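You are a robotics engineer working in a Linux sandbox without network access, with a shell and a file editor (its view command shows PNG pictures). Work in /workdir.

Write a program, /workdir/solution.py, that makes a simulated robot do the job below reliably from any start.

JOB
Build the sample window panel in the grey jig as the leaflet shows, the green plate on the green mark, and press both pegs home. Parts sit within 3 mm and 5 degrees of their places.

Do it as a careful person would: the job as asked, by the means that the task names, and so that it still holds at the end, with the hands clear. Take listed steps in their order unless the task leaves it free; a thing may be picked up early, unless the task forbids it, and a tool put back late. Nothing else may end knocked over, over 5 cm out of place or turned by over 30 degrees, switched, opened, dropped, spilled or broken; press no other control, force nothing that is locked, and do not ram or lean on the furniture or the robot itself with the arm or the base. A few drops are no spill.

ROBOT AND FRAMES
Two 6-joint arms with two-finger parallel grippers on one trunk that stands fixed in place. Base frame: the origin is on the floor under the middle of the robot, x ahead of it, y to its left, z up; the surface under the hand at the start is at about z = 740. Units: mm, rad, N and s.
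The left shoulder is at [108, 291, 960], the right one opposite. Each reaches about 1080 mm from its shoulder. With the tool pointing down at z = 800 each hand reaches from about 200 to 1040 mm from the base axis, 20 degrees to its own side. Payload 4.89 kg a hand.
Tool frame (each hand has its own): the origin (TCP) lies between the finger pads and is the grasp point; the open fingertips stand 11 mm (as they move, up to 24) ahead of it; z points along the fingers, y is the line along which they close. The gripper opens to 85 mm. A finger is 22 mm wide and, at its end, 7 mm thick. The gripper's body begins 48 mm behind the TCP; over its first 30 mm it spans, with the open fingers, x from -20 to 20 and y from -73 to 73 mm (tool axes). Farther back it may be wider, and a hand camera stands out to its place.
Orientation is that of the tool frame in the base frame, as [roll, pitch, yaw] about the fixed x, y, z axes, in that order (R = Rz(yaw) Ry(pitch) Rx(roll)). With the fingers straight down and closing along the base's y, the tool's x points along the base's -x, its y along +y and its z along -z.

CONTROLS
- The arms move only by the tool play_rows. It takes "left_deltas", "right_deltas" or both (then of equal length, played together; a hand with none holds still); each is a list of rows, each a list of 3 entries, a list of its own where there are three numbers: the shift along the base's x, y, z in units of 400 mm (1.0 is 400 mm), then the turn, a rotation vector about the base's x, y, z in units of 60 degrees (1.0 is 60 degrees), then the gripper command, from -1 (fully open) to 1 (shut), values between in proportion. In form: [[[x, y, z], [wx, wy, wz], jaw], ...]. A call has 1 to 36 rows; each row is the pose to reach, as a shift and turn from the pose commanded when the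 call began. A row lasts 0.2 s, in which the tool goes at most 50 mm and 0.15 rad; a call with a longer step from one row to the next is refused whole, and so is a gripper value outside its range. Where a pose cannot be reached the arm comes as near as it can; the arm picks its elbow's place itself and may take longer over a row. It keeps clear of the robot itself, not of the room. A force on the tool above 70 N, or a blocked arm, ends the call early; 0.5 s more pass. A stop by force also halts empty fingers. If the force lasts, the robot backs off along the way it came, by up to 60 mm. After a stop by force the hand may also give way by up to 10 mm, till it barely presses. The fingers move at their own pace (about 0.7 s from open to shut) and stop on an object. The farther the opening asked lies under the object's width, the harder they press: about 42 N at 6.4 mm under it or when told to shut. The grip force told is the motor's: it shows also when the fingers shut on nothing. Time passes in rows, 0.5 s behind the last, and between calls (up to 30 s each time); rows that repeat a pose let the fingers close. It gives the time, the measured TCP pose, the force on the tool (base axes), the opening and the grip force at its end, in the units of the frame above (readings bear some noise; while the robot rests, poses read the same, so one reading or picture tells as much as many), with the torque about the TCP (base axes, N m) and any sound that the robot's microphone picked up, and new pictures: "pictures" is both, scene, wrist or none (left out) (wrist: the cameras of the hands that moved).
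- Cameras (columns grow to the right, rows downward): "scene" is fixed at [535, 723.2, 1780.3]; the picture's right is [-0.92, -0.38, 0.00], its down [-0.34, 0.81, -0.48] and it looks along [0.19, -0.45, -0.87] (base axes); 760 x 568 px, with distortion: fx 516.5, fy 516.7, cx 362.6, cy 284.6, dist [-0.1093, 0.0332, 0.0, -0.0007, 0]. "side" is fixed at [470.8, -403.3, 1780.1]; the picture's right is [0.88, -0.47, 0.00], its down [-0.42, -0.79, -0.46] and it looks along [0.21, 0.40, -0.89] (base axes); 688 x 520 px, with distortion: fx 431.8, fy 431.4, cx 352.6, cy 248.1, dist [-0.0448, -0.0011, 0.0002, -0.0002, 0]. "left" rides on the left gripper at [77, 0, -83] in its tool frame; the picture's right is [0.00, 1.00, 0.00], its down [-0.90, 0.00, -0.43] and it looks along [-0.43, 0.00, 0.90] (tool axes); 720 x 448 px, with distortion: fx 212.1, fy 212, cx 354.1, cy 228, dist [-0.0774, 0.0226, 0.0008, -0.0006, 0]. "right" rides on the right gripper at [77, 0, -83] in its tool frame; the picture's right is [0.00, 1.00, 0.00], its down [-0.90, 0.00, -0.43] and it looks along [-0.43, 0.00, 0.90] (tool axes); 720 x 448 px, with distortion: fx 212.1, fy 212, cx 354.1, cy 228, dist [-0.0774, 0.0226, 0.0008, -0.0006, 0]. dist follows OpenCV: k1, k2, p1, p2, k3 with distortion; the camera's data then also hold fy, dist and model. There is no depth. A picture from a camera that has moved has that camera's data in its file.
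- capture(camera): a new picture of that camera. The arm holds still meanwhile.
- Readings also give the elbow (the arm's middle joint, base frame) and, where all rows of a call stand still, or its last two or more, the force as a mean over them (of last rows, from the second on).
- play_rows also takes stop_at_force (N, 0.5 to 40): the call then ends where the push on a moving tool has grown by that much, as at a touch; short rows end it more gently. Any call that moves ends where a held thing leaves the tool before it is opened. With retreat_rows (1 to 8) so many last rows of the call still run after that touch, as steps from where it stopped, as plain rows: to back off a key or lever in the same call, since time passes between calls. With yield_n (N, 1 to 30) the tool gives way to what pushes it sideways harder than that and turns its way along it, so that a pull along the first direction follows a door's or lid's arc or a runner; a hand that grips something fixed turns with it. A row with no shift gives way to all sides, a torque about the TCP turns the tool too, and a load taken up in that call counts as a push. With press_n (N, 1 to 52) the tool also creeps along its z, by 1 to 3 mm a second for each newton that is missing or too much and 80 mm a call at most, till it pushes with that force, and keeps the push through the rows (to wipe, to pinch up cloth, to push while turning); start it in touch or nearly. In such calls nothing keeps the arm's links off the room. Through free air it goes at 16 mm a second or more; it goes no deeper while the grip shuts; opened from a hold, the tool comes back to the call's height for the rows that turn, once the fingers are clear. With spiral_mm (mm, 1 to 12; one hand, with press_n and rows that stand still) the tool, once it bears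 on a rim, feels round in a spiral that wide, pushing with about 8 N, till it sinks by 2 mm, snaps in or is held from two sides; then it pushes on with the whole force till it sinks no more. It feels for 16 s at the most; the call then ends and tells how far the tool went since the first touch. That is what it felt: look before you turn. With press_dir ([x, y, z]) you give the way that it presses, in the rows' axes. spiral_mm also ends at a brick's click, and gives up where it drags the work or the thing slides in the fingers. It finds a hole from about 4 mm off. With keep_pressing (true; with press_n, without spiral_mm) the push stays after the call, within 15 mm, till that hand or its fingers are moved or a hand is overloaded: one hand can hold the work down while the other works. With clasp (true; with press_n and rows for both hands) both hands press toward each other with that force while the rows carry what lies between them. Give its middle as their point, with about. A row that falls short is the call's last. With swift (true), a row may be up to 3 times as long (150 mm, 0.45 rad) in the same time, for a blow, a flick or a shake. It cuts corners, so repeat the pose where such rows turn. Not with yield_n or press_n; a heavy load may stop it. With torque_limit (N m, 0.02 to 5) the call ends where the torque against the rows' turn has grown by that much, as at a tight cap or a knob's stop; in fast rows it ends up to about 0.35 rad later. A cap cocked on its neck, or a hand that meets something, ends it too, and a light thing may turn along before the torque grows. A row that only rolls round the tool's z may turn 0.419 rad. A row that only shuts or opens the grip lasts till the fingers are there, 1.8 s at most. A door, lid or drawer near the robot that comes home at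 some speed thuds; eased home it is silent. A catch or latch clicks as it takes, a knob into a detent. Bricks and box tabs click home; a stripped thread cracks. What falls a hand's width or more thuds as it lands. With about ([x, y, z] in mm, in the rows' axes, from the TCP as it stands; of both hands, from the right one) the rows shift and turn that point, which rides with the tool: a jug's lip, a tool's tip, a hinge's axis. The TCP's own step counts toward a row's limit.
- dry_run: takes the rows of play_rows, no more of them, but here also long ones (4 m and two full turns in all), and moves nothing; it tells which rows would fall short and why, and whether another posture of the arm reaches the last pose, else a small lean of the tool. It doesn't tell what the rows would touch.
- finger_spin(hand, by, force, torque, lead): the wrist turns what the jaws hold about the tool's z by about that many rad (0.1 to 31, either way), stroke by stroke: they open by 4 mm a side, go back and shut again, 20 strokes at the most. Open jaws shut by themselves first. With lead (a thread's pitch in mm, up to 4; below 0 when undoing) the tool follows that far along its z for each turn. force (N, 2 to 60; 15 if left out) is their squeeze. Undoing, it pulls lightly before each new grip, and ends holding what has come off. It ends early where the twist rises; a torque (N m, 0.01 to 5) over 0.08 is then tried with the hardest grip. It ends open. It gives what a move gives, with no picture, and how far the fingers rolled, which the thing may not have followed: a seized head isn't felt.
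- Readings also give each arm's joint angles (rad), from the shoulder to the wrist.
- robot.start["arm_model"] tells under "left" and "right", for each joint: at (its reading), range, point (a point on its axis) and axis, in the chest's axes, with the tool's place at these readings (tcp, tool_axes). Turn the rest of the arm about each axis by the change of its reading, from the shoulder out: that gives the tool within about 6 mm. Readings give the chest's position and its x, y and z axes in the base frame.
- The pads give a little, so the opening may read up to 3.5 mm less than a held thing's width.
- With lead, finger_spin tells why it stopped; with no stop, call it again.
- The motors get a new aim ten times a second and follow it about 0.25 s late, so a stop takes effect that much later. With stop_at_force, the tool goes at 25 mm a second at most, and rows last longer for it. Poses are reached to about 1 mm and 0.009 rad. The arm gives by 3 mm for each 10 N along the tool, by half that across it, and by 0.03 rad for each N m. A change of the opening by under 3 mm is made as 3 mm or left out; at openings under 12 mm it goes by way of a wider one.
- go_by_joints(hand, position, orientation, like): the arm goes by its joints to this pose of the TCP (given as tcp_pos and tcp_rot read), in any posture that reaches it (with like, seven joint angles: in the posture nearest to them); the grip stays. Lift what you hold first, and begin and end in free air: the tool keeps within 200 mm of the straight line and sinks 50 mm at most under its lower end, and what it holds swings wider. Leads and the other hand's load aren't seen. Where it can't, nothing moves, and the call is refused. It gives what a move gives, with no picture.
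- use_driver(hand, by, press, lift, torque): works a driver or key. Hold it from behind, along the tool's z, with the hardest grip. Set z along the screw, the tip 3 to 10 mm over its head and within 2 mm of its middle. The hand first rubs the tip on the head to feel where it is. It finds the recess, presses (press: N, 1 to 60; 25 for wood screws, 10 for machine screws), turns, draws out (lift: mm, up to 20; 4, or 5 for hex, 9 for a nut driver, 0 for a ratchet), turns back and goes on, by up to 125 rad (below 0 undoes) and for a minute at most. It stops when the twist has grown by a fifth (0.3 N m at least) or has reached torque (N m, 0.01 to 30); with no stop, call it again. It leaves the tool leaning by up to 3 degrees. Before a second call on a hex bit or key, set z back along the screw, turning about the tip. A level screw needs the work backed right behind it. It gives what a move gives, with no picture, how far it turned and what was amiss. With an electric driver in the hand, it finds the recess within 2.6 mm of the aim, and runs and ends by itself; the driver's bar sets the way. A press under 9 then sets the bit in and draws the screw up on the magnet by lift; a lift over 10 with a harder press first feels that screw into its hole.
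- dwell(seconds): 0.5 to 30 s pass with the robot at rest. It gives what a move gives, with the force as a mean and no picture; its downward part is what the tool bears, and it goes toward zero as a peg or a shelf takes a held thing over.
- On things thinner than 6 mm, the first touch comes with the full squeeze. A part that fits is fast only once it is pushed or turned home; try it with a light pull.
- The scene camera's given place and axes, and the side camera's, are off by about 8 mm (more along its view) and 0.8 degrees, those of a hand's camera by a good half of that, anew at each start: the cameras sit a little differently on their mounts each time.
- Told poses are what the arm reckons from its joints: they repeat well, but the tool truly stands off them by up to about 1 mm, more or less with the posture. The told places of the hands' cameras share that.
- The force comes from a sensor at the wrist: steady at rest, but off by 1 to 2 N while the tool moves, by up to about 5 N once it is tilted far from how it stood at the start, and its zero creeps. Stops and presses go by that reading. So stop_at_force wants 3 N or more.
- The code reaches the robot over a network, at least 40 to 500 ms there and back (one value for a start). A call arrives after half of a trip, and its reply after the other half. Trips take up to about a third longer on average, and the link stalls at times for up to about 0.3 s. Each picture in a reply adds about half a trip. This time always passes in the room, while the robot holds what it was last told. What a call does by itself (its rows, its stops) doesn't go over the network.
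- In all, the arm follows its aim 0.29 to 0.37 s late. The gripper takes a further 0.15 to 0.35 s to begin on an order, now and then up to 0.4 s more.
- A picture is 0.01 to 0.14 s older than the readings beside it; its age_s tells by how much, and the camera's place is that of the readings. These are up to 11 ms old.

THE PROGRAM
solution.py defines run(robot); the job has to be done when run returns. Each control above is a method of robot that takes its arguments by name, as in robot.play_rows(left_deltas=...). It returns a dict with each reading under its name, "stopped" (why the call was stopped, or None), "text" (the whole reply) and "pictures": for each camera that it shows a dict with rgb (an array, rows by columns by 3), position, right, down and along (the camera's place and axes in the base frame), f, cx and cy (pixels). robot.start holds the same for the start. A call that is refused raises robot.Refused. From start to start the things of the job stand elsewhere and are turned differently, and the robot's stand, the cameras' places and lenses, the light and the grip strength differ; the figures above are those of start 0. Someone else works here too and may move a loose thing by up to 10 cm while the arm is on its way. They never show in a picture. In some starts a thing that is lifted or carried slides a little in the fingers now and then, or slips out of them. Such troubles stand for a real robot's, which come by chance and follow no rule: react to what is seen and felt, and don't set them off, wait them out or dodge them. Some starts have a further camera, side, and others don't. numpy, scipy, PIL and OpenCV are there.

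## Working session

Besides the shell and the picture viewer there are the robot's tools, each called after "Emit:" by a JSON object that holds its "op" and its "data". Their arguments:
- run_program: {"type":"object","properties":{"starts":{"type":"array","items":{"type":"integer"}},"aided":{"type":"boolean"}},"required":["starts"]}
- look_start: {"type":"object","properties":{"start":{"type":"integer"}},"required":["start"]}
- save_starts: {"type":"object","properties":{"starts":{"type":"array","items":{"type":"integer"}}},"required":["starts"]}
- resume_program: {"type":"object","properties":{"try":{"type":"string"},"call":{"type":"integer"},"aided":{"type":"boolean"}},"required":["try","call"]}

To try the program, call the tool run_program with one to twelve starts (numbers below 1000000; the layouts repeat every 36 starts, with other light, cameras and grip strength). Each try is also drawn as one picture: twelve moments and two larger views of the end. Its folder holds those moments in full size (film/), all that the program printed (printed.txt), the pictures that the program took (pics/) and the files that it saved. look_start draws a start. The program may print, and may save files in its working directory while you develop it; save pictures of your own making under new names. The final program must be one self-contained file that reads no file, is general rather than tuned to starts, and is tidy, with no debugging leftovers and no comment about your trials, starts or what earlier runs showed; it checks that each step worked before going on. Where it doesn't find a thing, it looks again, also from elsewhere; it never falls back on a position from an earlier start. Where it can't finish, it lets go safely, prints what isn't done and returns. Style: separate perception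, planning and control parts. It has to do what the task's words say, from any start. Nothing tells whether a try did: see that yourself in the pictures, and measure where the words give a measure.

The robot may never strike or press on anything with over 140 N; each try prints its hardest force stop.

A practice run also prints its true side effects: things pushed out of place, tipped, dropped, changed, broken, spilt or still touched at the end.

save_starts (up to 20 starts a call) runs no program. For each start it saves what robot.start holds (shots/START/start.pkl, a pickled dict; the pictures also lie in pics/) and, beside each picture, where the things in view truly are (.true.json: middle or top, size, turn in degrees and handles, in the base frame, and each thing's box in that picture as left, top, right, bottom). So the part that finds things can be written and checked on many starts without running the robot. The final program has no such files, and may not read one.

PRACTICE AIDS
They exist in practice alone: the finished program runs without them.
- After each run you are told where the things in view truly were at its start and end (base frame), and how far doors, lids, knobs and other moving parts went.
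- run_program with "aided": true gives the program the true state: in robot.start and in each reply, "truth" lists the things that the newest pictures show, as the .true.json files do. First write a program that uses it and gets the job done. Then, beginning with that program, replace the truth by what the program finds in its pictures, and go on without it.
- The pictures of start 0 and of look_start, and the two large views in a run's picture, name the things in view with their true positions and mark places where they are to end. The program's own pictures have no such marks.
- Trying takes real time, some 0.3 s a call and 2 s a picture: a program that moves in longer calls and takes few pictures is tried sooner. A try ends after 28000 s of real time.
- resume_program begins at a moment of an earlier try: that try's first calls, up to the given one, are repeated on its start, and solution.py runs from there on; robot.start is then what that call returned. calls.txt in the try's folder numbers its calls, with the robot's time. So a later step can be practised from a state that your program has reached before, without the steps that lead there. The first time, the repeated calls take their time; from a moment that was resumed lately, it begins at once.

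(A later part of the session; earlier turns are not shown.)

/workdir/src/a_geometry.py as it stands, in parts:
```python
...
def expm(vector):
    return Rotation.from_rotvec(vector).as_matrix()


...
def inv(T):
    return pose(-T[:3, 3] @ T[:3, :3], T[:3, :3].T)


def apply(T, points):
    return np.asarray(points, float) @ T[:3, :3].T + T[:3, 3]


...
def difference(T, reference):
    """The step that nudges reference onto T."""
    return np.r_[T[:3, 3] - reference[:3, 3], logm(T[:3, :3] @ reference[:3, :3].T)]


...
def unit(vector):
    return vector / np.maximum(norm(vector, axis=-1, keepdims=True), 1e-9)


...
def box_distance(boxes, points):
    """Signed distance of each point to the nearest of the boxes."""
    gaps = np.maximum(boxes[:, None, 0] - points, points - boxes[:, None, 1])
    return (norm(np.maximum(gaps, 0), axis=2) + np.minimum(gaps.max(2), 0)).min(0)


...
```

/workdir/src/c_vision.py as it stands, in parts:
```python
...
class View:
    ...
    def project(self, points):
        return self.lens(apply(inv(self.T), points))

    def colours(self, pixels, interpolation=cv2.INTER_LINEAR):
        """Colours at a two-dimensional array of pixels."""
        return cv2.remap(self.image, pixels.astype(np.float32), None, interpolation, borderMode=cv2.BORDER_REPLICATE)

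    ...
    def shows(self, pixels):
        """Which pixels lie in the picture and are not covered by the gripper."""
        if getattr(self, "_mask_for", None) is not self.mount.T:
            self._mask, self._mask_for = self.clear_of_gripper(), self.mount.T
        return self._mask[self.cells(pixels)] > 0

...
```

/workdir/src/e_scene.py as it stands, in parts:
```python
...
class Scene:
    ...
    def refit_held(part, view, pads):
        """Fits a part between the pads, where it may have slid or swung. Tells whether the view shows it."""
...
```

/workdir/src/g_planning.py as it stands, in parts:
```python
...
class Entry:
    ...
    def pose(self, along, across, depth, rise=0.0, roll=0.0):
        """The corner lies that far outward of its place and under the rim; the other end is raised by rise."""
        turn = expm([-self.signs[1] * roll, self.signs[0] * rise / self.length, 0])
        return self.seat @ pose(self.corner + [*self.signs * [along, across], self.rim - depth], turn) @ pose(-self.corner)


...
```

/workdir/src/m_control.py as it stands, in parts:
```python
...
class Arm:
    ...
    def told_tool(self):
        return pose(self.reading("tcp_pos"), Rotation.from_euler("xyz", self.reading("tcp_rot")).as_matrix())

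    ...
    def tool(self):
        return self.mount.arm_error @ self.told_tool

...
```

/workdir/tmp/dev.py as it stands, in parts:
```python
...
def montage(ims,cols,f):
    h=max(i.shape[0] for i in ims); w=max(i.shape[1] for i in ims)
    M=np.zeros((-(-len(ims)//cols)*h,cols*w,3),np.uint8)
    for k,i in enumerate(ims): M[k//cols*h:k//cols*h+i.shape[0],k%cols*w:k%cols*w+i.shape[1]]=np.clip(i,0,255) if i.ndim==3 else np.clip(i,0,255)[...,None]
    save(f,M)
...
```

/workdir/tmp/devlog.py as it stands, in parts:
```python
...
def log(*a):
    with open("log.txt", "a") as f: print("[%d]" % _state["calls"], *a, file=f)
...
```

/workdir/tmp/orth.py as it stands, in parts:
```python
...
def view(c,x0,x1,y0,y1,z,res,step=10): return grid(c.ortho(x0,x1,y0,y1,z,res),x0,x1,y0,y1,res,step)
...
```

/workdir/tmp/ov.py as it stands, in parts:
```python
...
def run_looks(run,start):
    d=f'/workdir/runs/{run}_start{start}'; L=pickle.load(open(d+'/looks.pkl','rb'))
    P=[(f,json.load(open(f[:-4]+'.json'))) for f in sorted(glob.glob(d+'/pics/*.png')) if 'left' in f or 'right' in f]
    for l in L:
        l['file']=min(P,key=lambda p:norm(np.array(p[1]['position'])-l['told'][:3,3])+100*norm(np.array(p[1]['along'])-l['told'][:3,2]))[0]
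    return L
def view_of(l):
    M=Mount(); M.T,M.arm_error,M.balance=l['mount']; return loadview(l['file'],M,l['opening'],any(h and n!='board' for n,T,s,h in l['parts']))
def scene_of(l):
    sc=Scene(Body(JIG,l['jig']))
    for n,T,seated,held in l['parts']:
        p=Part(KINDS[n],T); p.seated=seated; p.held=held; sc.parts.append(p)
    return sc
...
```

View /workdir/start0/pics/000_scene.png

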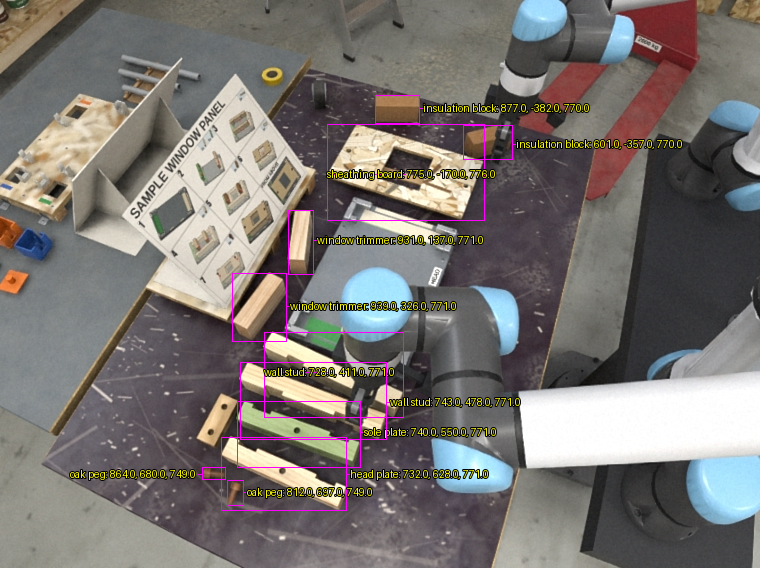

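```bash
cd /workdir; ls runs runs/010_start4 | head -80; cat tmp/mkresume.py; cat tmp/x3.py; cat tmp/ov.py; cat tmp/dev.py
```

```text
runs:
003_start1
004_start0
005_start0
006_start9
007_start1
007_start11
007_start17
007_start18
007_start19
007_start2
007_start28
007_start3
007_start33
007_start4
007_start6
007_start7
008_start3
009_start1
009_start17
009_start3
009_start4
010_start1
010_start12
010_start17
010_start26
010_start27
010_start4
011_start26
012_start4
013_start4
014_start4
015_start4
016_start26
017_start26

runs/010_start4:
calls.txt
film
film.png
log.txt
looks.pkl
pics
printed.txt
solution.py
"""mkresume.py RUN START CALL script.py : builds solution.py that restores the state of the look at CALL and runs script's experiment(job)"""
import sys,pickle,base64,subprocess,numpy as np
run,start,call,script=sys.argv[1],int(sys.argv[2]),int(sys.argv[3]),sys.argv[4]
L=pickle.load(open(f'/workdir/runs/{run}_start{start}/looks.pkl','rb'))
S=pickle.load(open(f'/workdir/shots/{start%36}/start.pkl','rb'))
e=[l for l in L if l['call']<=call][-1]
mounts={s:[l for l in L if l['side']==s and l['call']<=max(call,40)][-1]['mount'] for s in('left','right')}
def tl(x):
    if isinstance(x,np.ndarray): return x.tolist()
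    if isinstance(x,(list,tuple)): return [tl(a) for a in x]
    if isinstance(x,dict): return {k:tl(v) for k,v in x.items()}
    return x
st=dict(e=tl(e),mounts=tl(mounts),model=tl(S['arm_model']),chest=tl(S['chest position']))
open('/workdir/tmp/_res.py','w').write('\n_ST=%r\n'%st+'''
def run(robot):
    robot.start.setdefault("arm_model", _ST["model"]); robot.start.setdefault("chest position", _ST["chest"])
    job = Job(robot); e = _ST["e"]; _state["calls"] = %d
    job.scene = Scene(Body(JIG, np.array(e["jig"])))
    kinds = {v.name: v for v in globals().values() if isinstance(v, Kind)}
    for arm in job.arms:
        m = _ST["mounts"][arm.side]; arm.mount.T = np.array(m[0]); arm.set_error(np.array(m[1])); arm.mount.balance = np.array(m[2], np.float32)
    for name, T, seated, held in e["parts"]:
        p = Part(kinds[name], np.array(T)); p.seated = seated; job.scene.parts.append(p)
        if held:
            arm = job.left if e["side"] == "left" else job.right
            arm.held, arm.hold, arm.jaw = p, inv(arm.tool) @ p.T, 1.0
    try: experiment(job)
    except Trouble as t: print("Trouble", t)
'''%call+open(script).read())
subprocess.run(['/workdir/build.sh','tmp/devlog.py','tmp/_res.py'],cwd='/workdir')
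def experiment(job):
    arm = [a for a in job.arms if a.held][0]; part = arm.held; sc = job.scene
    seat0 = min(seats_of(sc, part.kind), key=lambda s: norm(difference(s, part.T) * [1,1,1,99,99,99])); log("seat", show(inv(sc.jig.T) @ seat0))
    rng = np.random.default_rng(1); job.check_hold(arm)
    for k in range(10):
        WALK[0] = rocking
        e = rng.uniform(-1, 1, 3) * [2, 2, .008]; seat = seat0 @ flat_pose(e[0], e[1], 0, e[2]); log("=== trial", k, WALK[0].__name__, e * [1, 1, 1000])
        entry = Entry(part, seat, arm.kinematics.base); h0 = arm.hold
        try:
            felt = job.enter(arm, entry); d = inv(seat0) @ felt
            job.lower(arm, felt, (entry.rim - 15, 25))
            print(k, WALK[0].__name__, "ok", d[:2, 3].round(1), round(difference(arm.hold, h0)[4] * 1000))
        except Snag as s: print(k, WALK[0].__name__, s)
        arm.move(shifted(arm.aim, Z * (seat[2, 3] + 85 - part.centre[2])), 10); job.check_hold(arm)
"""ov.py RUN START CALL... : overlay of the model as it was AFTER the look at these calls (or before with -b)"""
exec(open('/workdir/tmp/dev.py').read())
KINDS={v.name:v for v in list(globals().values()) if isinstance(v,Kind)}
def run_looks(run,start):
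    d=f'/workdir/runs/{run}_start{start}'; L=pickle.load(open(d+'/looks.pkl','rb'))
    P=[(f,json.load(open(f[:-4]+'.json'))) for f in sorted(glob.glob(d+'/pics/*.png')) if 'left' in f or 'right' in f]
    for l in L:
        l['file']=min(P,key=lambda p:norm(np.array(p[1]['position'])-l['told'][:3,3])+100*norm(np.array(p[1]['along'])-l['told'][:3,2]))[0]
    return L
def view_of(l):
    M=Mount(); M.T,M.arm_error,M.balance=l['mount']; return loadview(l['file'],M,l['opening'],any(h and n!='board' for n,T,s,h in l['parts']))
def scene_of(l):
    sc=Scene(Body(JIG,l['jig']))
    for n,T,seated,held in l['parts']:
        p=Part(KINDS[n],T); p.seated=seated; p.held=held; sc.parts.append(p)
    return sc
if __name__=='__main__':
    a=[x for x in sys.argv[1:] if x[0]!='-']; L=run_looks(a[0],a[1]); ims=[]
    for c in map(int,a[2:]):
        l=min(L,key=lambda l:abs(l['call']-c)); v=view_of(l); sc=scene_of(l)
        im=overlay(v,[] if '-r' in sys.argv else sc.parts,sc.bodies,s=2 if len(a)==3 else 1,mask=False); cv2.putText(im,str(l['call']),(5,20),0,.7,(255,255,0),2); ims.append(im)
    montage(ims,1 if len(ims)==1 else 2,'/workdir/tmp/a.png')
import glob,json,pickle,sys,time
for _f in sorted(glob.glob('/workdir/src/[a-y]_*.py')): exec(compile(open(_f).read(),_f,'exec'))
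np.set_printoptions(precision=2,suppress=True,linewidth=170)
CAM_IN_TOOL=pose([77,0,-83],np.array([[0,1,0],[-np.cos(0.4451),0,-np.sin(0.4451)],[-np.sin(0.4451),0,np.cos(0.4451)]]).T)
def loadview(png,mount,opening=85.,held=False):
    p=json.load(open(png[:-4]+'.json')); p['rgb']=cv2.imread(png)[...,::-1].copy()
    v=View(p,mount,None,gripper_boxes(opening)[:2 if held else None]); v.name=png
    if 'left' in png or 'right' in png: v.told_tool=v.told@inv(CAM_IN_TOOL)
    return v
def save(f,rgb): cv2.imwrite(f,np.ascontiguousarray(np.clip(rgb,0,255).astype(np.uint8)[...,::-1]))
def overlay(v,bodies,others=None,s=2,mask=True,reach=2):
    im=np.clip(cv2.resize(v.image,None,fx=s,fy=s,interpolation=cv2.INTER_CUBIC),0,255).astype(np.uint8)
    if mask:
        m=cv2.resize(v.clear_of_gripper(),None,fx=s,fy=s,interpolation=cv2.INTER_NEAREST)
        cv2.drawContours(im,cv2.findContours(m,cv2.RETR_LIST,cv2.CHAIN_APPROX_NONE)[0],-1,(0,90,255),1)
    for b in bodies:
        m=match_edges(b,v,reach,bodies if others is None else others)
        if not m: continue
        e,_=edge_errors(b,m)
        for p,ee,w in zip(v.project(apply(b.T,m['points'])),e,m['weight']):
            cv2.circle(im,tuple(np.rint(((p+.5)*s-.5)*16).astype(int)),18,(0,255,255) if abs(ee)<1 and w>.15 else (255,0,0),-1,cv2.LINE_AA,4)
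    return im
def montage(ims,cols,f):
    h=max(i.shape[0] for i in ims); w=max(i.shape[1] for i in ims)
    M=np.zeros((-(-len(ims)//cols)*h,cols*w,3),np.uint8)
    for k,i in enumerate(ims): M[k//cols*h:k//cols*h+i.shape[0],k%cols*w:k%cols*w+i.shape[1]]=np.clip(i,0,255) if i.ndim==3 else np.clip(i,0,255)[...,None]
    save(f,M)
def show(T): return np.r_[T[:3,3],np.degrees(Rotation.from_matrix(T[:3,:3]).as_euler('xyz'))]
def edge_report(b,views,others=(),tags=None):
    """mean offset in mm (outward +) of each straight edge"""
    D={}
    for v in views:
        m=match_edges(b,v,3,others,tags)
        if not m: continue
        e,J=edge_errors(b,m)
        for p,t,g,ee,w,j in zip(m['points'],m['tangents'],m['tags'],e,m['weight'],J):
            if w<.3 or g in('upright',): continue
            n=np.cross(t,Z); k=j[:3]@(b.T[:3,:3]@n)
            if abs(k)<0.3: continue
            key=(g,round(p[2]),'hole',round(p[0]/50)) if g=='hole' else (g,round(p[2]),'x' if abs(t[1])>.5 else 'y',round(p[0] if abs(t[1])>.5 else p[1],1),round(n.sum()),int(np.sign(p[1])) if g in('mark','label') else 0)
            D.setdefault(key,[]).append(-ee/k)
    for k in sorted(D): print('  ',*[str(a) for a in k],'n',len(D[k]),'out %.2f sd %.2f'%(np.median(D[k]),1.48*np.median(abs(D[k]-np.median(D[k])))))
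```

```bash
cd /workdir/tmp; python3 t12.py; cat ../runs/017_start26/log.txt | head -60; cat x4.py
```

```text
96 ncc0 1.00 from prev 1.00 [-0. -0. -0.]  edges [0.  0.  0.6] from edges 1.00 [-0.  0. -0.] 0.03s
99 ncc0 0.92 from prev 0.92 [0.1 0.1 1.1]  edges [ 0.2 -0.4 -0.1] from edges 0.92 [0.1 0.1 1.2] 0.03s
102 ncc0 0.94 from prev 0.94 [0.1 0.  2. ]  edges [ 0.5  0.1 10.1] from edges 0.93 [0.1 0.  1.9] 0.03s
105 ncc0 0.93 from prev 0.93 [ 0.1 -0.   0.4]  edges [ 1.5 -0.1  2.6] from edges 0.93 [ 0.1 -0.   0.4] 0.03s
108 ncc0 0.93 from prev 0.93 [ 0.1 -0.   0.5]  edges [ 1.5 -0.5 29.3] from edges 0.89 [ 0.2 -0.   1.6] 0.03s
111 ncc0 0.87 from prev 0.87 [0.1 0.  1.2]  edges [ 0.   0.2 -2.2] from edges 0.86 [0.1 0.  1.6] 0.03s
110 ncc0 1.00 from prev 1.00 [ 0.  0. -0.]  edges [-0.1 -0.1 -1.9] from edges 1.00 [-0.  -0.  -0.2] 0.02s
123 ncc0 0.97 from prev 0.97 [-0.5  0.4 -6. ]  edges [-0.2 -0.2 -8.7] from edges 0.97 [-0.5  0.3 -5.8] 0.02s
126 ncc0 0.97 from prev 0.97 [-0.5  0.3 -5.1]  edges [-0.1 -0.1 -2.7] from edges 0.97 [-0.4  0.3 -4.2] 0.02s
129 ncc0 0.97 from prev 0.97 [-0.3  0.2 -3.8]  edges [0.1 0.1 4. ] from edges 0.97 [-0.2  0.1 -2.8] 0.02s
132 ncc0 0.97 from prev 0.97 [-0.2  0.2 -1.2]  edges [0.1 0.1 1.2] from edges 0.97 [-0.2  0.1 -0.5] 0.02s
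146 ncc0 0.84 from prev 0.87 [ -1.   -0.1 -62.5]  edges [  0.6   0.4 -60.6] from edges 0.87 [ -1.   -0.1 -63.8] 0.02s
148 ncc0 0.87 from prev 0.87 [ -0.9  -0.2 -61.5]  edges [  0.4   0.1 -75. ] from edges 0.87 [ -0.8  -0.2 -61. ] 0.02s
163 ncc0 0.85 from prev 0.92 [ 0.5 -0.5  9.8]  edges [ 0.5 -1.1 12.4] from edges 0.93 [ 0.4 -0.5  5.8] 0.02s
166 ncc0 0.39 from prev 0.61 [  8.9 -10.4 144.8]  edges [  3.7  -8.7 197. ] from edges 0.81 [  3.1  -8.6 178.1] 0.02s
95 ncc0 1.00 from prev 1.00 [-0.  0.  0.]  edges [0.  0.1 0.5] from edges 1.00 [-0.  0. -0.] 0.03s
108 ncc0 0.96 from prev 0.96 [ 0.  -0.1  0.5]  edges [ 0.  -0.2 -0.4] from edges 0.96 [ 0.  -0.1  0.5] 0.03s
112 ncc0 0.95 from prev 0.95 [ 0.1 -0.   4.8]  edges [ 0.3 -0.   9.1] from edges 0.95 [ 0.1 -0.   4.6] 0.03s
116 ncc0 0.94 from prev 0.94 [ 0.1 -0.   3.2]  edges [ 0.4  0.2 13. ] from edges 0.94 [ 0.1 -0.1  2.9] 0.03s
118 ncc0 0.95 from prev 0.95 [0.1 0.  4. ]  edges [ 0.8  0.3 21.6] from edges 0.95 [0.1 0.  4.5] 0.03s
129 ncc0 0.85 from prev 0.85 [0.1 0.  5.3]  edges [ 0.6  0.3 14.2] from edges 0.84 [0.1 0.  5.8] 0.03s
140 ncc0 0.85 from prev 0.85 [0.1 0.1 4. ]  edges [ 0.5  0.3 13.5] from edges 0.84 [0.2 0.1 4.6] 0.03s
160 ncc0 0.92 from prev 0.92 [0.3 0.  6.7]  edges [ 0.4  0.2 13.2] from edges 0.92 [0.3 0.  7.2] 0.03s
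164 ncc0 0.80 from prev 0.83 [ -0.4  -0.1 -21. ]  edges [  0.6   0.2 -37.3] from edges 0.84 [ -0.4  -0.2 -23.7] 0.03s
166 ncc0 0.84 from prev 0.84 [ -0.4  -0.3 -25.5]  edges [  0.5   0.  -42.5] from edges 0.84 [ -0.4  -0.3 -25.5] 0.03s
177 ncc0 0.75 from prev 0.75 [ -0.3  -0.3 -23. ]  edges [  0.1   0.4 -46. ] from edges 0.73 [ -0.3  -0.3 -22.4] 0.03s
188 ncc0 0.75 from prev 0.75 [ -0.3  -0.4 -24.8]  edges [  1.3   0.4 -46.5] from edges 0.68 [  0.5   0.1 -53.9] 0.03s
199 ncc0 0.75 from prev 0.75 [ -0.3  -0.4 -25. ]  edges [ -5.3  -0.2 -50.5] from edges 0.67 [ -1.1  -3.2 -70. ] 0.03s
[94] jig [629.55, 158.66, 758.0, -0.0, -0.0, -0.03]
[96]     refit_held stud True [0.9, 0.8, 0.83, 0.75, 0.78, 0.72, 0.83] [ 0.2  0.5 -0.1] [-0.2  4.3 -0.3]
[96] flat [710.12, 158.47, 874.31, -0.03, 0.29, 89.99] foot/top 842.1 906.6
[96] flat [709.61, 158.69, 874.16, -0.04, 0.53, 89.97] foot/top 841.3 907.1
[96] [{'name': 'wall stud', 'centre': [710.0, 159.0, 876.0], 'size': [299.0, 38.0, 63.0], 'yaw': 90.0, 'tilt': 0, 'foot_top_z': [844.0, 909.0]}]
[99]     refit_held stud True [0.83, 0.84, 0.79, 0.82, 0.83, 0.78, 0.89] [-1.   0.2 -0.1] [-0.1  8.1 -0.8]
[99] pitch 0.03 [710.25, 158.28, 880.21, -0.1, 1.38, 90.45] foot/top 845.1 915.3
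[99] pitch 0.03 [710.01, 157.25, 880.13, -0.11, 1.84, 90.4] foot/top 843.8 916.4
[99] [{'name': 'wall stud', 'centre': [710.0, 159.0, 882.0], 'size': [299.0, 38.0, 63.0], 'yaw': 90.0, 'tilt': 2, 'foot_top_z': [846.0, 917.0]}]
[102]     refit_held stud True [0.88, 0.88, 0.85, 0.86, 0.81, 0.82, 0.81] [-0.6  0.1 -0.3] [-0.  14.4  0.2]
[102] pitch -0.03 [710.87, 159.08, 880.32, -0.16, -1.95, 89.82] foot/top 843.7 916.9
[102] pitch -0.03 [710.79, 158.51, 879.98, -0.16, -1.13, 89.82] foot/top 845.5 914.5
[102] [{'name': 'wall stud', 'centre': [711.0, 159.0, 882.0], 'size': [299.0, 38.0, 63.0], 'yaw': 90.0, 'tilt': 2, 'foot_top_z': [846.0, 918.0]}]
[105]     refit_held stud True [0.84, 0.9, 0.9, 0.85, 0.85, 0.8, 0.81] [-1.4  0.4 -0. ] [-0.1  2.8 -0.8]
[105] pitch 0.06 [710.4, 158.87, 879.85, 0.02, 3.38, 90.27] foot/top 839.6 920.1
[105] pitch 0.06 [710.03, 157.44, 879.9, 0.01, 3.54, 90.23] foot/top 839.2 920.6
[105] [{'name': 'wall stud', 'centre': [710.0, 159.0, 882.0], 'size': [299.0, 38.0, 63.0], 'yaw': 90.0, 'tilt': 3, 'foot_top_z': [841.0, 922.0]}]
[108]     refit_held stud True [0.77, 0.84, 0.78, 0.7, 0.75, 0.72, 0.76] [-1.5 -0.   0.1] [ 0.1 33.1  2.5]
[108] pitch -0.06 [709.83, 158.85, 879.65, 0.14, -3.21, 90.22] foot/top 839.8 919.5
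[108] pitch -0.06 [709.88, 157.3, 879.68, 0.14, -1.31, 90.36] foot/top 844.7 914.6
[108] [{'name': 'wall stud', 'centre': [710.0, 159.0, 881.0], 'size': [299.0, 38.0, 63.0], 'yaw': 90.0, 'tilt': 3, 'foot_top_z': [842.0, 921.0]}]
[111]     refit_held stud True [0.93, 0.88, 0.84, 0.81, 0.85, 0.81, 0.83] [-0.   0.3 -0.3] [-0.1  0.1  0.8]
[111] cocked [705.37, 157.14, 868.26, -11.96, 1.48, 89.93] foot/top 829.7 906.9
[111] cocked [705.13, 157.12, 867.89, -11.97, 1.49, 89.97] foot/top 829.3 906.5
[111] [{'name': 'wall stud', 'centre': [705.0, 157.0, 870.0], 'size': [299.0, 38.0, 63.0], 'yaw': 90.0, 'tilt': 12, 'foot_top_z': [831.0, 909.0]}]
def experiment(job):
    arm = [a for a in job.arms if a.held][0]; part = arm.held; sc = job.scene
    seat0 = min(seats_of(sc, part.kind), key=lambda s: norm(difference(s, part.T) * [1,1,1,99,99,99])); log("jig", show(sc.jig.T))
    def rep(tag):
        arm.follow([arm.aim] * 2); h = arm.hold; v = arm.look(); T0 = part.T
        sc.refit_held(part, v, arm.tool @ pose(Z * 9))
        for T in (T0, part.T):
            c = apply(T, grid(*part.shape.hull[0].T)); log(tag, show(T), "foot/top", round(c[:, 2].min(), 1), round(c[:, 2].max(), 1))
        part.T = T0
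        tr = job.link.readings["truth"]; tr = tr if isinstance(tr, list) else sum(tr.values(), [])
        log([t for t in tr if t["name"] == "wall stud" and t["centre"][2] > 820])
    rep("flat")
    for p in (0.03, -0.03, 0.06, -0.06):
        arm.move(shifted(seat0, Z * 90) @ pose(rotation=expm(Y * p)) @ inv(arm.hold), 20); rep("pitch %.2f" % p)
    e = Entry(part, seat0, arm.kinematics.base)
    arm.move(e.pose(-2.5, -3.3, -8, 9, rad(12)) @ inv(arm.hold), 20); rep("cocked")
```

```bash
cd /workdir/tmp; cat > t13.py <<'EOF'
__name__='x'; exec(open('ov.py').read())
def zones(run,start,ref,calls):
    L={l['call']:l for l in run_looks(run,start)}
    l=L[ref]; v=view_of(l); sc=scene_of(l); p=[p for p in sc.parts if p.held][0]; tool=v.mount.arm_error@v.told_tool
    sc.refit_held(p,v,tool@pose(Z*9)); h0=inv(tool)@p.T
    x,y,z=p.shape.size/2
    xs,ys=np.arange(-x,x,.5),np.arange(-y,y,.4)
    P=np.stack(np.broadcast_arrays(xs[:,None],ys[None,:],z),-1)
    inside=(box_distance(p.shape.boxes,(P-Z*3).reshape(-1,3))<=0.01).reshape(P.shape[:2])&v.shows(v.project(apply(p.T,P)))
    mask=cv2.erode(inside.astype(np.float32),np.ones((7,7)),borderValue=0)
    tx=apply(h0,P)[...,0]
    def read(v,h):
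        c=np.log(v.colours(v.project(apply(v.mount.arm_error@v.told_tool@h,P))).sum(-1)+20)
        sm=lambda s: cv2.GaussianBlur(c*mask,(0,0),sigmaX=s[0],sigmaY=s[1])/np.maximum(cv2.GaussianBlur(mask,(0,0),sigmaX=s[0],sigmaY=s[1]),1e-3)
        return sm((.8,4))-sm((4,4))
    R=read(v,h0); ims=[128+R*mask*1500]
    for c in calls:
        w=view_of(L[c]); out=[]
        ang=np.arange(-.08,.081,.004); D=[read(w,pose(Z*9)@pose(rotation=expm(Y*a))@pose(-Z*9)@h0) for a in ang]
        for lo,hi in ((-150,-90),(-90,-50),(-50,-20),(20,45),(45,70),(70,110)):
            m=(mask>0)&(tx>lo)&(tx<hi)
            if m.sum()<100: out.append('   --   '); continue
            n=[np.corrcoef(R[m],d[m])[0,1] for d in D]; out.append('%4.0f %.2f'%(ang[np.argmax(n)]*1e3,max(n)))
        print(c,' | '.join(out)); ims.append(128+read(w,h0)*mask*1500)
    montage(ims,len(ims),'a.png')
zones('013',4,110,[123,132,146,148,163]); zones('016',26,95,[108,118,140,160,164,166,177,188,199])
EOF
python3 t13.py
```

```text
123    --    |    --    |    0 0.98 |  -12 0.99 |  -12 0.99 |    --   
132    --    |    --    |    0 0.98 |   -4 0.99 |   -4 0.99 |    --   
146    --    |    --    |  -80 0.94 |  -80 0.97 |  -80 0.97 |    --   
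148    --    |    --    |  -80 0.94 |  -80 0.98 |  -80 0.97 |    --   
163    --    |    --    |   -8 0.96 |   40 0.97 |   36 0.98 |    --   
108    --    |    --    |    4 0.97 |  -12 0.97 |   -4 0.98 |    0 0.98
118    --    |    --    |    4 0.93 |    4 0.98 |    0 0.98 |    4 0.99
140    --    |    --    |    4 0.91 |   16 0.96 |   -8 0.91 |    4 0.95
160    --    |    --    |   -4 0.91 |    8 0.97 |    0 0.97 |    4 0.95
164    --    |    --    |  -44 0.83 |  -32 0.93 |  -56 0.95 |  -40 0.93
166    --    |    --    |  -56 0.82 |  -44 0.93 |  -52 0.96 |  -44 0.92
177    --    |    --    |  -32 0.81 |  -28 0.92 |  -52 0.88 |  -40 0.88
188    --    |    --    |  -56 0.84 |  -28 0.93 |  -52 0.88 |  -40 0.88
199    --    |    --    |  -56 0.81 |  -40 0.93 |  -52 0.88 |  -40 0.87
```

```bash
cd /workdir/tmp; cat > t14.py <<'EOF'
__name__='x'; exec(open('ov.py').read())
def swung(T, pads, x, z, swing):
    return pads @ pose(np.stack(np.broadcast_arrays(x, 0, z), -1), expm(Y * np.asarray(swing)[..., None])) @ inv(pads) @ T
class Grain:
    def __init__(self, part, view, pads):
        middle = apply(inv(part.T), pads[:3, 3])
        xs, ys = middle[0] + np.arange(-110, 110, 1.0), middle[1] + np.arange(-17, 17, 0.4)
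        self.points = np.stack(np.broadcast_arrays(xs[:, None], ys, part.shape.size[2] / 2), -1)
        on_face = box_distance(part.shape.boxes, self.points.reshape(-1, 3) - Z * 2) < -1.5
        mask = on_face.reshape(len(xs), -1) & view.shows(view.project(apply(part.T, self.points)))
        self.mask = cv2.erode(mask.astype(np.float32), np.ones((3, 3)))
        self.pattern = self.read(view, part.T)
        self.slopes = np.stack([(self.read(view, swung(part.T, pads, *s)) - self.read(view, swung(part.T, pads, *-s))) / (2 * s.sum())
                                for s in np.diag([1, 0.5, 0.008])[1:]], 1)
    def read(self, view, T):
        shade = np.log(view.colours(view.project(apply(T, self.points))).sum(-1) + 20)
        def smooth(across):
            return np.divide(*[cv2.GaussianBlur(v * self.mask, (0, 0), across, sigmaY=SY) + 1e-6 for v in (shade, 1)])
        lines = (smooth(0.8) - smooth(4))[self.mask > 0]
        return unit(np.tanh(lines / (2 * lines.std() + 1e-6)))
    def follow(self, view, T, pads):
        for _ in range(12):
            T = swung(T, pads, 0, *np.linalg.lstsq(self.slopes, self.pattern - self.read(view, T), rcond=None)[0])
        return self.read(view, T) @ self.pattern, T
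def test(run,start,calls):
    L=[l for l in run_looks(run,start) if l['call'] in calls]; G=None; ims=[]
    for l in L:
        v=view_of(l); sc=scene_of(l); p=[p for p in sc.parts if p.held][0]; tool=v.mount.arm_error@v.told_tool; pads=tool@pose(Z*9)
        if G is None:
            sc.refit_held(p,v,pads); G=Grain(p,v,pads); h0=h=inv(tool)@p.T
        t=time.time(); n0=G.read(v,tool@h0)@G.pattern; n,T=G.follow(v,tool@h,pads); t=time.time()-t
        sc.refit_held(p,v,pads); n2,T2=G.follow(v,p.T,pads)
        f=lambda T:(difference(inv(tool)@T,h0)*[1,1,1,1e3,1e3,1e3])[[0,2,4]].round(1)
        print(l['call'],'ncc0 %.2f'%n0,'from prev %.2f'%n,f(T),' edges',f(p.T),'from edges %.2f'%n2,f(T2),'%.2fs'%t)
        h=inv(tool)@(T if n>n2 else T2)
SY=float(sys.argv[1])
test('017',26,range(200)); test('013',4,range(200)); test('016',26,range(200))
EOF
python3 t14.py 3
```

```text
96 ncc0 1.00 from prev 1.00 [-0. -0. -0.]  edges [0.  0.  0.6] from edges 1.00 [-0.  -0.  -0.1] 0.02s
99 ncc0 0.96 from prev 0.96 [0.  0.1 2.9]  edges [ 0.2 -0.4 -0.1] from edges 0.95 [0.3 0.1 3. ] 0.02s
102 ncc0 0.96 from prev 0.96 [0.  0.  1.3]  edges [ 0.5  0.1 10.1] from edges 0.95 [0.3 0.  1.6] 0.02s
105 ncc0 0.96 from prev 0.96 [ 0.  -0.1  0.6]  edges [ 1.5 -0.1  2.6] from edges 0.95 [ 1.4 -0.4 -2. ] 0.02s
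108 ncc0 0.96 from prev 0.96 [-0.  -0.2 -3. ]  edges [ 1.5 -0.5 29.3] from edges 0.88 [ 1.1 -0.1 -0.3] 0.02s
111 ncc0 0.94 from prev 0.94 [-0.1  0.1 -3.8]  edges [ 0.   0.2 -2.2] from edges 0.92 [ 0.1  0.3 -1.2] 0.02s
110 ncc0 1.00 from prev 1.00 [ 0.  0. -0.]  edges [-0.1 -0.1 -1.9] from edges 1.00 [-0.  -0.  -0.6] 0.02s
123 ncc0 0.98 from prev 0.99 [-0.1  0.1 -4.6]  edges [-0.2 -0.2 -8.7] from edges 0.98 [-0.1  0.  -4.1] 0.02s
126 ncc0 0.98 from prev 0.99 [-0.   0.2 -1. ]  edges [-0.1 -0.1 -2.7] from edges 0.98 [0.  0.2 0.8] 0.02s
129 ncc0 0.98 from prev 0.98 [-0.   0.1 -2.1]  edges [0.1 0.1 4. ] from edges 0.98 [-0.   0.  -0.2] 0.02s
132 ncc0 0.98 from prev 0.98 [-0.   0.  -1.1]  edges [0.1 0.1 1.2] from edges 0.98 [ 0.1 -0.   1.3] 0.02s
146 ncc0 0.92 from prev 0.95 [ -1.5  -0.4 -81.9]  edges [  0.6   0.4 -60.6] from edges 0.94 [  0.4  -0.7 -70.6] 0.02s
148 ncc0 0.92 from prev 0.95 [ -1.6  -0.4 -86.8]  edges [  0.4   0.1 -75. ] from edges 0.94 [  0.4  -0.8 -73.3] 0.02s
163 ncc0 0.96 from prev 0.96 [ 0.4 -0.9 22.9]  edges [ 0.5 -1.1 12.4] from edges 0.97 [ 0.6 -1.  18.1] 0.02s
166 ncc0 0.56 from prev 0.91 [  2.7  -8.7 188.5]  edges [  3.7  -8.7 197. ] from edges 0.91 [  3.7  -9.  191.6] 0.02s
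95 ncc0 1.00 from prev 1.00 [-0.  0.  0.]  edges [0.  0.1 0.5] from edges 1.00 [-0.  -0.  -0.1] 0.02s
108 ncc0 0.98 from prev 0.98 [-0.  -0.1 -2.1]  edges [ 0.  -0.2 -0.4] from edges 0.98 [-0.  -0.1 -2.1] 0.02s
112 ncc0 0.97 from prev 0.97 [ 0.1 -0.1  4.5]  edges [ 0.3 -0.   9.1] from edges 0.97 [ 0.2 -0.2  3. ] 0.02s
116 ncc0 0.97 from prev 0.97 [ 0.  -0.2  2.8]  edges [ 0.4  0.2 13. ] from edges 0.97 [ 0.3 -0.3  1.7] 0.02s
118 ncc0 0.97 from prev 0.97 [ 0.  -0.3  1.7]  edges [ 0.8  0.3 21.6] from edges 0.97 [ 0.5 -0.4  2.2] 0.02s
129 ncc0 0.93 from prev 0.93 [-0.   0.1 -2.7]  edges [ 0.6  0.3 14.2] from edges 0.91 [ 0.3  0.2 -0.9] 0.02s
140 ncc0 0.93 from prev 0.93 [-0.   0.1 -0.6]  edges [ 0.5  0.3 13.5] from edges 0.92 [0.3 0.3 0.8] 0.02s
160 ncc0 0.95 from prev 0.95 [ 0.1 -0.1  3.6]  edges [ 0.4  0.2 13.2] from edges 0.95 [ 0.3 -0.1  4.5] 0.02s
164 ncc0 0.86 from prev 0.90 [ -0.6  -0.1 -46.8]  edges [  0.6   0.2 -37.3] from edges 0.93 [  0.3  -0.4 -51.4] 0.02s
166 ncc0 0.87 from prev 0.93 [  0.3  -0.4 -50.3]  edges [  0.5   0.  -42.5] from edges 0.93 [  0.4  -0.4 -49.9] 0.02s
177 ncc0 0.84 from prev 0.91 [  0.3  -0.1 -54. ]  edges [  0.1   0.4 -46. ] from edges 0.87 [ -0.    0.1 -50.6] 0.02s
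188 ncc0 0.85 from prev 0.91 [  0.2  -0.4 -58.1]  edges [  1.3   0.4 -46.5] from edges 0.88 [  1.2  -0.5 -56.1] 0.02s
199 ncc0 0.85 from prev 0.91 [  0.2  -0.5 -58.9]  edges [ -5.3  -0.2 -50.5] from edges 0.74 [ -5.4   0.8 -56.2] 0.02s
```

```bash
cd /workdir; awk '/def check_hold/,/def best_move/' runs/010_start4/solution.py; grep -v "refit " runs/010_start1/log.txt | head -90
```

```text
    def check_hold(self, arm):
        """Measures how the held part sits in the fingers; gives the angle by which it has turned there."""
        before = arm.hold
        if not self.scene.refit_held(arm.held, arm.look()):
            raise Trouble(f"the {arm.held.kind.name} is not seen in the fingers")
        arm.hold = inv(arm.tool) @ arm.held.T
        return norm(difference(arm.hold, before)[3:])

    def enter(self, arm, seat):
        """Starts the held part into its seat. Tells whether both its ends went in."""
        part = arm.held
        rim = 24.0 if part.shape is PLATE else TIMBER_HEIGHT
        rows = [T @ inv(arm.hold) for T in entry_path(part, seat, rim, arm.kinematics.base)]
        arm.move(rows[0], 20)
        log("   before entry", tool_error(arm, rows[0], None))
        met = arm.play(rows[1:], stop_at_force=25)
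        log("   after entry", met, tool_error(arm, seat @ inv(arm.hold), None), arm.push, arm.reading("wrist_torque"))
        return self.check_hold(arm) * part.shape.size[0] / 2 < 5 and not met

    def seat(self, move):
        arm, part, seat = move.arm, move.part, move.goal
        floor = release_height(part)
        self.travel(arm, shifted(seat, Z * LIFT) @ inv(arm.hold))
        self.check_hold(arm)
        for attempt in range(4):
            if part.kind is SHEATHING:
                arm.move(shifted(seat, Z * 6) @ inv(arm.hold), 20)
            if part.kind is SHEATHING or self.enter(arm, seat):
                met = arm.feel(shifted(seat, Z * (floor or -3)) @ inv(arm.hold), 20, 3.0)
                log("   after descent", met, tool_error(arm, seat @ inv(arm.hold), move), arm.push, arm.reading("wrist_torque"))
                if part.centre[2] - seat[2, 3] < floor + 3:
                    break
            arm.move(shifted(arm.aim, Z * (seat[2, 3] + LIFT + 10 - part.centre[2])), 10)
            self.check_hold(arm)
        else:
            raise Trouble(f"the {part.kind.name} does not go in")
        self.release(arm, move.grasp.width + 9)
        part.T, part.seated = seat, True
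        self.scene.refit_seated(part, [arm.look()])
        log("   seated at", show(inv(self.scene.jig.T) @ part.T))

    def best_move(self, parts):
[34] right error [-2.69, -0.63, -2.21, 0.0, 0.0, 0.06] mounts [-0.52, -5.76, -1.34, 0.22, 0.05, 0.01] [0.81, -3.48, -1.18, -0.25, 0.61, 0.04]
[34] jig [629.76, 109.2, 757.14, -0.0, -0.0, -0.1] [('boar', [675.0, -221.0], 0), ('stud', [642.0, 432.0], -177), ('stud', [546.0, 356.0], 180), ('sole', [625.0, 499.0], 179), ('head', [601.0, 570.0], 174), ('trim', [831.0, 9.0], 76), ('trim', [889.0, 428.0], 86), ('insu', [645.0, -437.0], 1), ('insu', [466.0, -416.0], 155)]
[37] move sole plate L c0.0 (s0 p0 r0 d28) [624.49, 499.48, 769.66, 0.14, 0.16, 179.03]
[41]    gripped 38.1 38.4 [-0.5  0.   1.8]
[44]     refit_held sole plate True [0.9, 0.9, 0.9] [ 0.1 -0.2  0.1] [ 0.1  2.4 -0.6]
[45]    before entry off(part axes) [ 0.1 -0.3  0.1] mrad [-3.1 -0.7 -0.5]
[46]    after entry None off(part axes) [ 0.4 -0.3 13.1] mrad [-1.5  6.4  2.7] [-2.4  1.5  2.4] [-0.05, -0.16, 0.06]
[47]     refit_held sole plate True [0.87, 0.87, 0.85] [ 0.  -0.1  0.3] [-0.   2.5  1.6]
[48]    after descent False off(part axes) [ 0.5 -0.2 -0.5] mrad [-0.3  2.9  3.1] [-3.5  0.9  6.7] [0.08, -0.17, 0.0]
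[51]     refit_seated sole plate True [0.96] [-0.2  0.3 -1. ] [-0.1  7.5  0.5]
[51]    seated at [0.24, 160.75, 30.52, -0.0, 0.43, -179.97]
[54] move head plate L c0.0 (s0 p0 r0 d28) [600.75, 570.24, 769.15, 0.1, 0.1, 174.34]
[58]    gripped 38.1 39.0 [0.1 0.2 0.5]
[62]     refit_held head plate True [0.95] [-1.3  0.5  0.7] [-0.1 -9.9 -1.4]
[63]    before entry off(part axes) [ 0.3 -0.3  0.1] mrad [-2.  -3.8 -1.2]
[64]    after entry None off(part axes) [-0.2  0.4 12.1] mrad [ 0.5 -0.9 -0.4] [-0.6 -0.4  0.1] [0.07, 0.02, -0.02]
[65]     refit_held head plate True [0.92] [-0.  -0.1  0.3] [  0.1 -10.    0.2]
[66]    after descent False off(part axes) [ 0.  -0.  -0.3] mrad [ 1.5 -8.   1. ] [-2.3  0.8  7.1] [-0.01, -0.17, 0.0]
[69]     refit_seated head plate True [0.97] [ 0.3 -0.1 -1.4] [-0.1 -8.5  0.3]
[69]    seated at [0.27, -161.11, 30.12, -0.01, -0.49, 0.02]
[72] move stud L c0.0 (s0 p0 r0 d28) [641.11, 431.29, 769.76, 0.02, 0.1, -177.22]
[76]    gripped 38.1 38.3 [-0.5 -0.6  1. ]
[79]     refit_held stud True [0.93] [-0.4  0.3  2.7] [ -0.  -10.5  -2. ]
[80]    before entry off(part axes) [-0.5 -0.3  0.1] mrad [ 0.1 -3.2  1.4]
[81]    after entry None off(part axes) [ 0.5  0.6 50.8] mrad [ 1.6 -0.5 -3.6] [-1.3  1.   0.5] [0.03, 0.0, -0.01]
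[82]     refit_held stud True [0.93] [-0.1  0.3 -1.7] [-0.   8.   1.4]
[83]    after descent False off(part axes) [ 0.2  0.3 -0.7] mrad [-1.6 -2.5 -0.2] [-1.5 -0.5  5.7] [0.25, 0.07, 0.03]
[86]     refit_seated stud True [1.0] [-0.   0.7 -1.5] [-0.  -7.6  0. ]
[86]    seated at [80.53, -0.18, 30.0, -0.0, -0.43, 90.01]
[88] move stud L c0.0 (s0 p0 r0 d28) [545.96, 356.35, 769.85, 0.09, 0.16, 179.48]
[92]    gripped 38.1 38.4 [-0.2 -0.4 -0.1]
[95]     refit_held stud True [0.89, 0.89, 0.89] [-0.3 -1.   0.1] [ 0.3  1.9 -4.4]
[96]    before entry off(part axes) [-0.3  0.4  0.7] mrad [-0.7 -0.   2.4]
[97]    after entry None off(part axes) [-0.   0.1 50.8] mrad [ 0.7 -5.1 -3.1] [-1.9  0.1 -0.1] [-0.02, 0.11, 0.04]
[98]     refit_held stud True [0.82, 0.82, 0.82] [-0.3 -0.  -0.1] [ 0.  -0.1  2.6]
[99]    after descent False off(part axes) [-0.1  0.1 -1. ] mrad [ 1.9  1.8 -0.5] [-1.2 -0.6  5.3] [0.24, 0.08, 0.01]
[102]     refit_seated stud True [0.99] [-0.3  0.1 -1.4] [ 0.  -0.5 -0.1]
[102]    seated at [-80.66, 0.06, 30.06, 0.0, -0.03, -90.0]
[104] move trimmer L c0.0 (s0 p0 r0 d28) [830.8, 9.56, 770.05, 0.04, 0.02, 76.5]
[108]    gripped 38.1 38.9 [-0.1  0.5 -0.4]
[111]     refit_held trimmer True [0.96] [-0.2  0.3 -0.2] [-0.1 -2.5  1.2]
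[112]    before entry off(part axes) [-0.  -0.4  0.4] mrad [ 1.7  6.6 -5.8]
[113]    after entry None off(part axes) [ 0.4 -0.  51. ] mrad [ 1.5 -0.5 -2. ] [ 0.1  0.3 -1.1] [0.02, -0.12, 0.04]
[114]     refit_held trimmer True [0.93] [-0.1  0.4  0.2] [-0.1  8.7 -2.7]
[115]    after descent False off(part axes) [ 0.3  0.4 -0.7] mrad [  1.4 -10.8  -3.7] [-2.9  0.4  5.6] [0.05, -0.36, 0.06]
[118]     refit_seated trimmer True [0.96] [ 2.  -0.4 -0.4] [  0.  -13.8  -0.7]
[118]    seated at [1.98, 74.57, 31.09, 0.0, -0.79, -0.14]
[120] move trimmer L c0.0 (s0 p0 r0 d28) [888.61, 428.22, 769.66, -0.03, 0.07, 85.99]
[124]    gripped 38.1 38.7 [-0.8  0.5 -0.4]
[127]     refit_held trimmer True [1.0] [-0.4  0.3 -0.4] [ -0.1 -14.3  -1.5]
[128]    before entry off(part axes) [ 0.1 -0.5  0.5] mrad [-1.9 -4.  -1.3]
[129]    after entry None off(part axes) [ 0.2  0.3 50.8] mrad [-1.7  2.7  3.5] [-0.6 -0.5  0.6] [0.06, -0.01, 0.0]
[130]     refit_held trimmer True [0.96] [ 0.1  0.  -0. ] [ 0.  -2.7 -2.1]
[131]    after descent False off(part axes) [ 0.8 -0.2 -0.5] mrad [  0.4 -10.    2.4] [-2.5  0.3  6. ] [0.06, -0.25, 0.01]
[134]     refit_seated trimmer True [0.96] [ 1.6 -0.2 -0.4] [ 0.1 -8.2  2.9]
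[134]    seated at [1.52, -75.29, 31.08, 0.01, -0.47, 0.07]
[137] move insulation block R c0.0 (s0 p0 r0 d11) [645.35, -436.22, 767.1, -0.02, 0.0, 0.81]
[141]    gripped 46.4 38.6 [-0.9 -0.1  0.8]
[144]     refit_held insulation block True [0.97] [-0.2  0.2  0.4] [-0.  -5.3 -1.4]
[145]    before entry off(part axes) [ 0.2 -0.6 -0.2] mrad [-2.9  3.6  5. ]
[146]    after entry None off(part axes) [ 0.2 -0.1 51. ] mrad [ 0.6 -1.3  1.9] [ 0.8 -0.7  1.1] [0.1, 0.04, 0.01]
[147]     refit_held insulation block True [1.0] [-0.5  0.4 -0.1] [-0.1 -5.2  0.1]
[148]    after descent False off(part axes) [-0.2  0.4 16.2] mrad [ 0.5 -6.5  2. ] [ 0.3 -0.5  0.8] [0.05, 0.12, 0.02]
[151]     refit_seated insulation block False [0.0] [0. 0. 0.] [0. 0. 0.]
[151]    seated at [-0.07, -118.2, 30.5, 0.0, 0.0, 0.0]
[153] move insulation block R c0.0 (s0 p0 r0 d11) [467.33, -416.71, 767.32, -0.03, 0.03, 154.72]
[157]    gripped 46.4 38.8 [-0.5 -0.1 -0.7]
[160]     refit_held insulation block True [1.0] [ 0.1 -0.1  0.1] [-0.   4.1 -0.1]
[161]    before entry off(part axes) [ 0.5  0.5 -0.7] mrad [3.  0.4 3.6]
[162]    after entry None off(part axes) [ 0.6 -0.  50.9] mrad [1.5 1.1 1. ] [-0.2 -0.1  2. ] [0.05, 0.05, 0.01]
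[163]     refit_held insulation block True [1.0] [ 0.4 -0.6  0.7] [ 0.1 -3.9 -1.5]
[164]    after descent False off(part axes) [ 0.2 -0.1 15.8] mrad [ 1.6 -2.9 -0.6] [ 0.2 -0.2  1.5] [0.06, 0.12, 0.01]
[167]     refit_seated insulation block False [0.0] [0. 0. 0.] [0. 0. 0.]
[167]    seated at [-0.07, 117.66, 30.5, 0.0, 0.0, 180.0]
[169] move board R c0.0 (s0 p0 r0 d8) [674.95, -220.5, 775.66, 0.18, -0.15, -0.1]
[173]    gripped 38.1 38.7 [-1.6 -0.1  2. ]
[176]     refit_held board True [0.96] [-1.7 -0.7 -0. ] [ 1.3  5.  -3.3]
[178]    after descent False off(part axes) [ 0.2 -0.2  0. ] mrad [ 6.9  2.  -5.8] [0.5 0.1 4.7] [-0.18, -0.03, -0.08]
[181]     refit_seated board True [0.99] [-0.2 -0.7  0.1] [-0.7 -0.5 -4.5]
[181]    seated at [0.91, -0.34, 67.56, -0.04, -0.03, 89.75]
```

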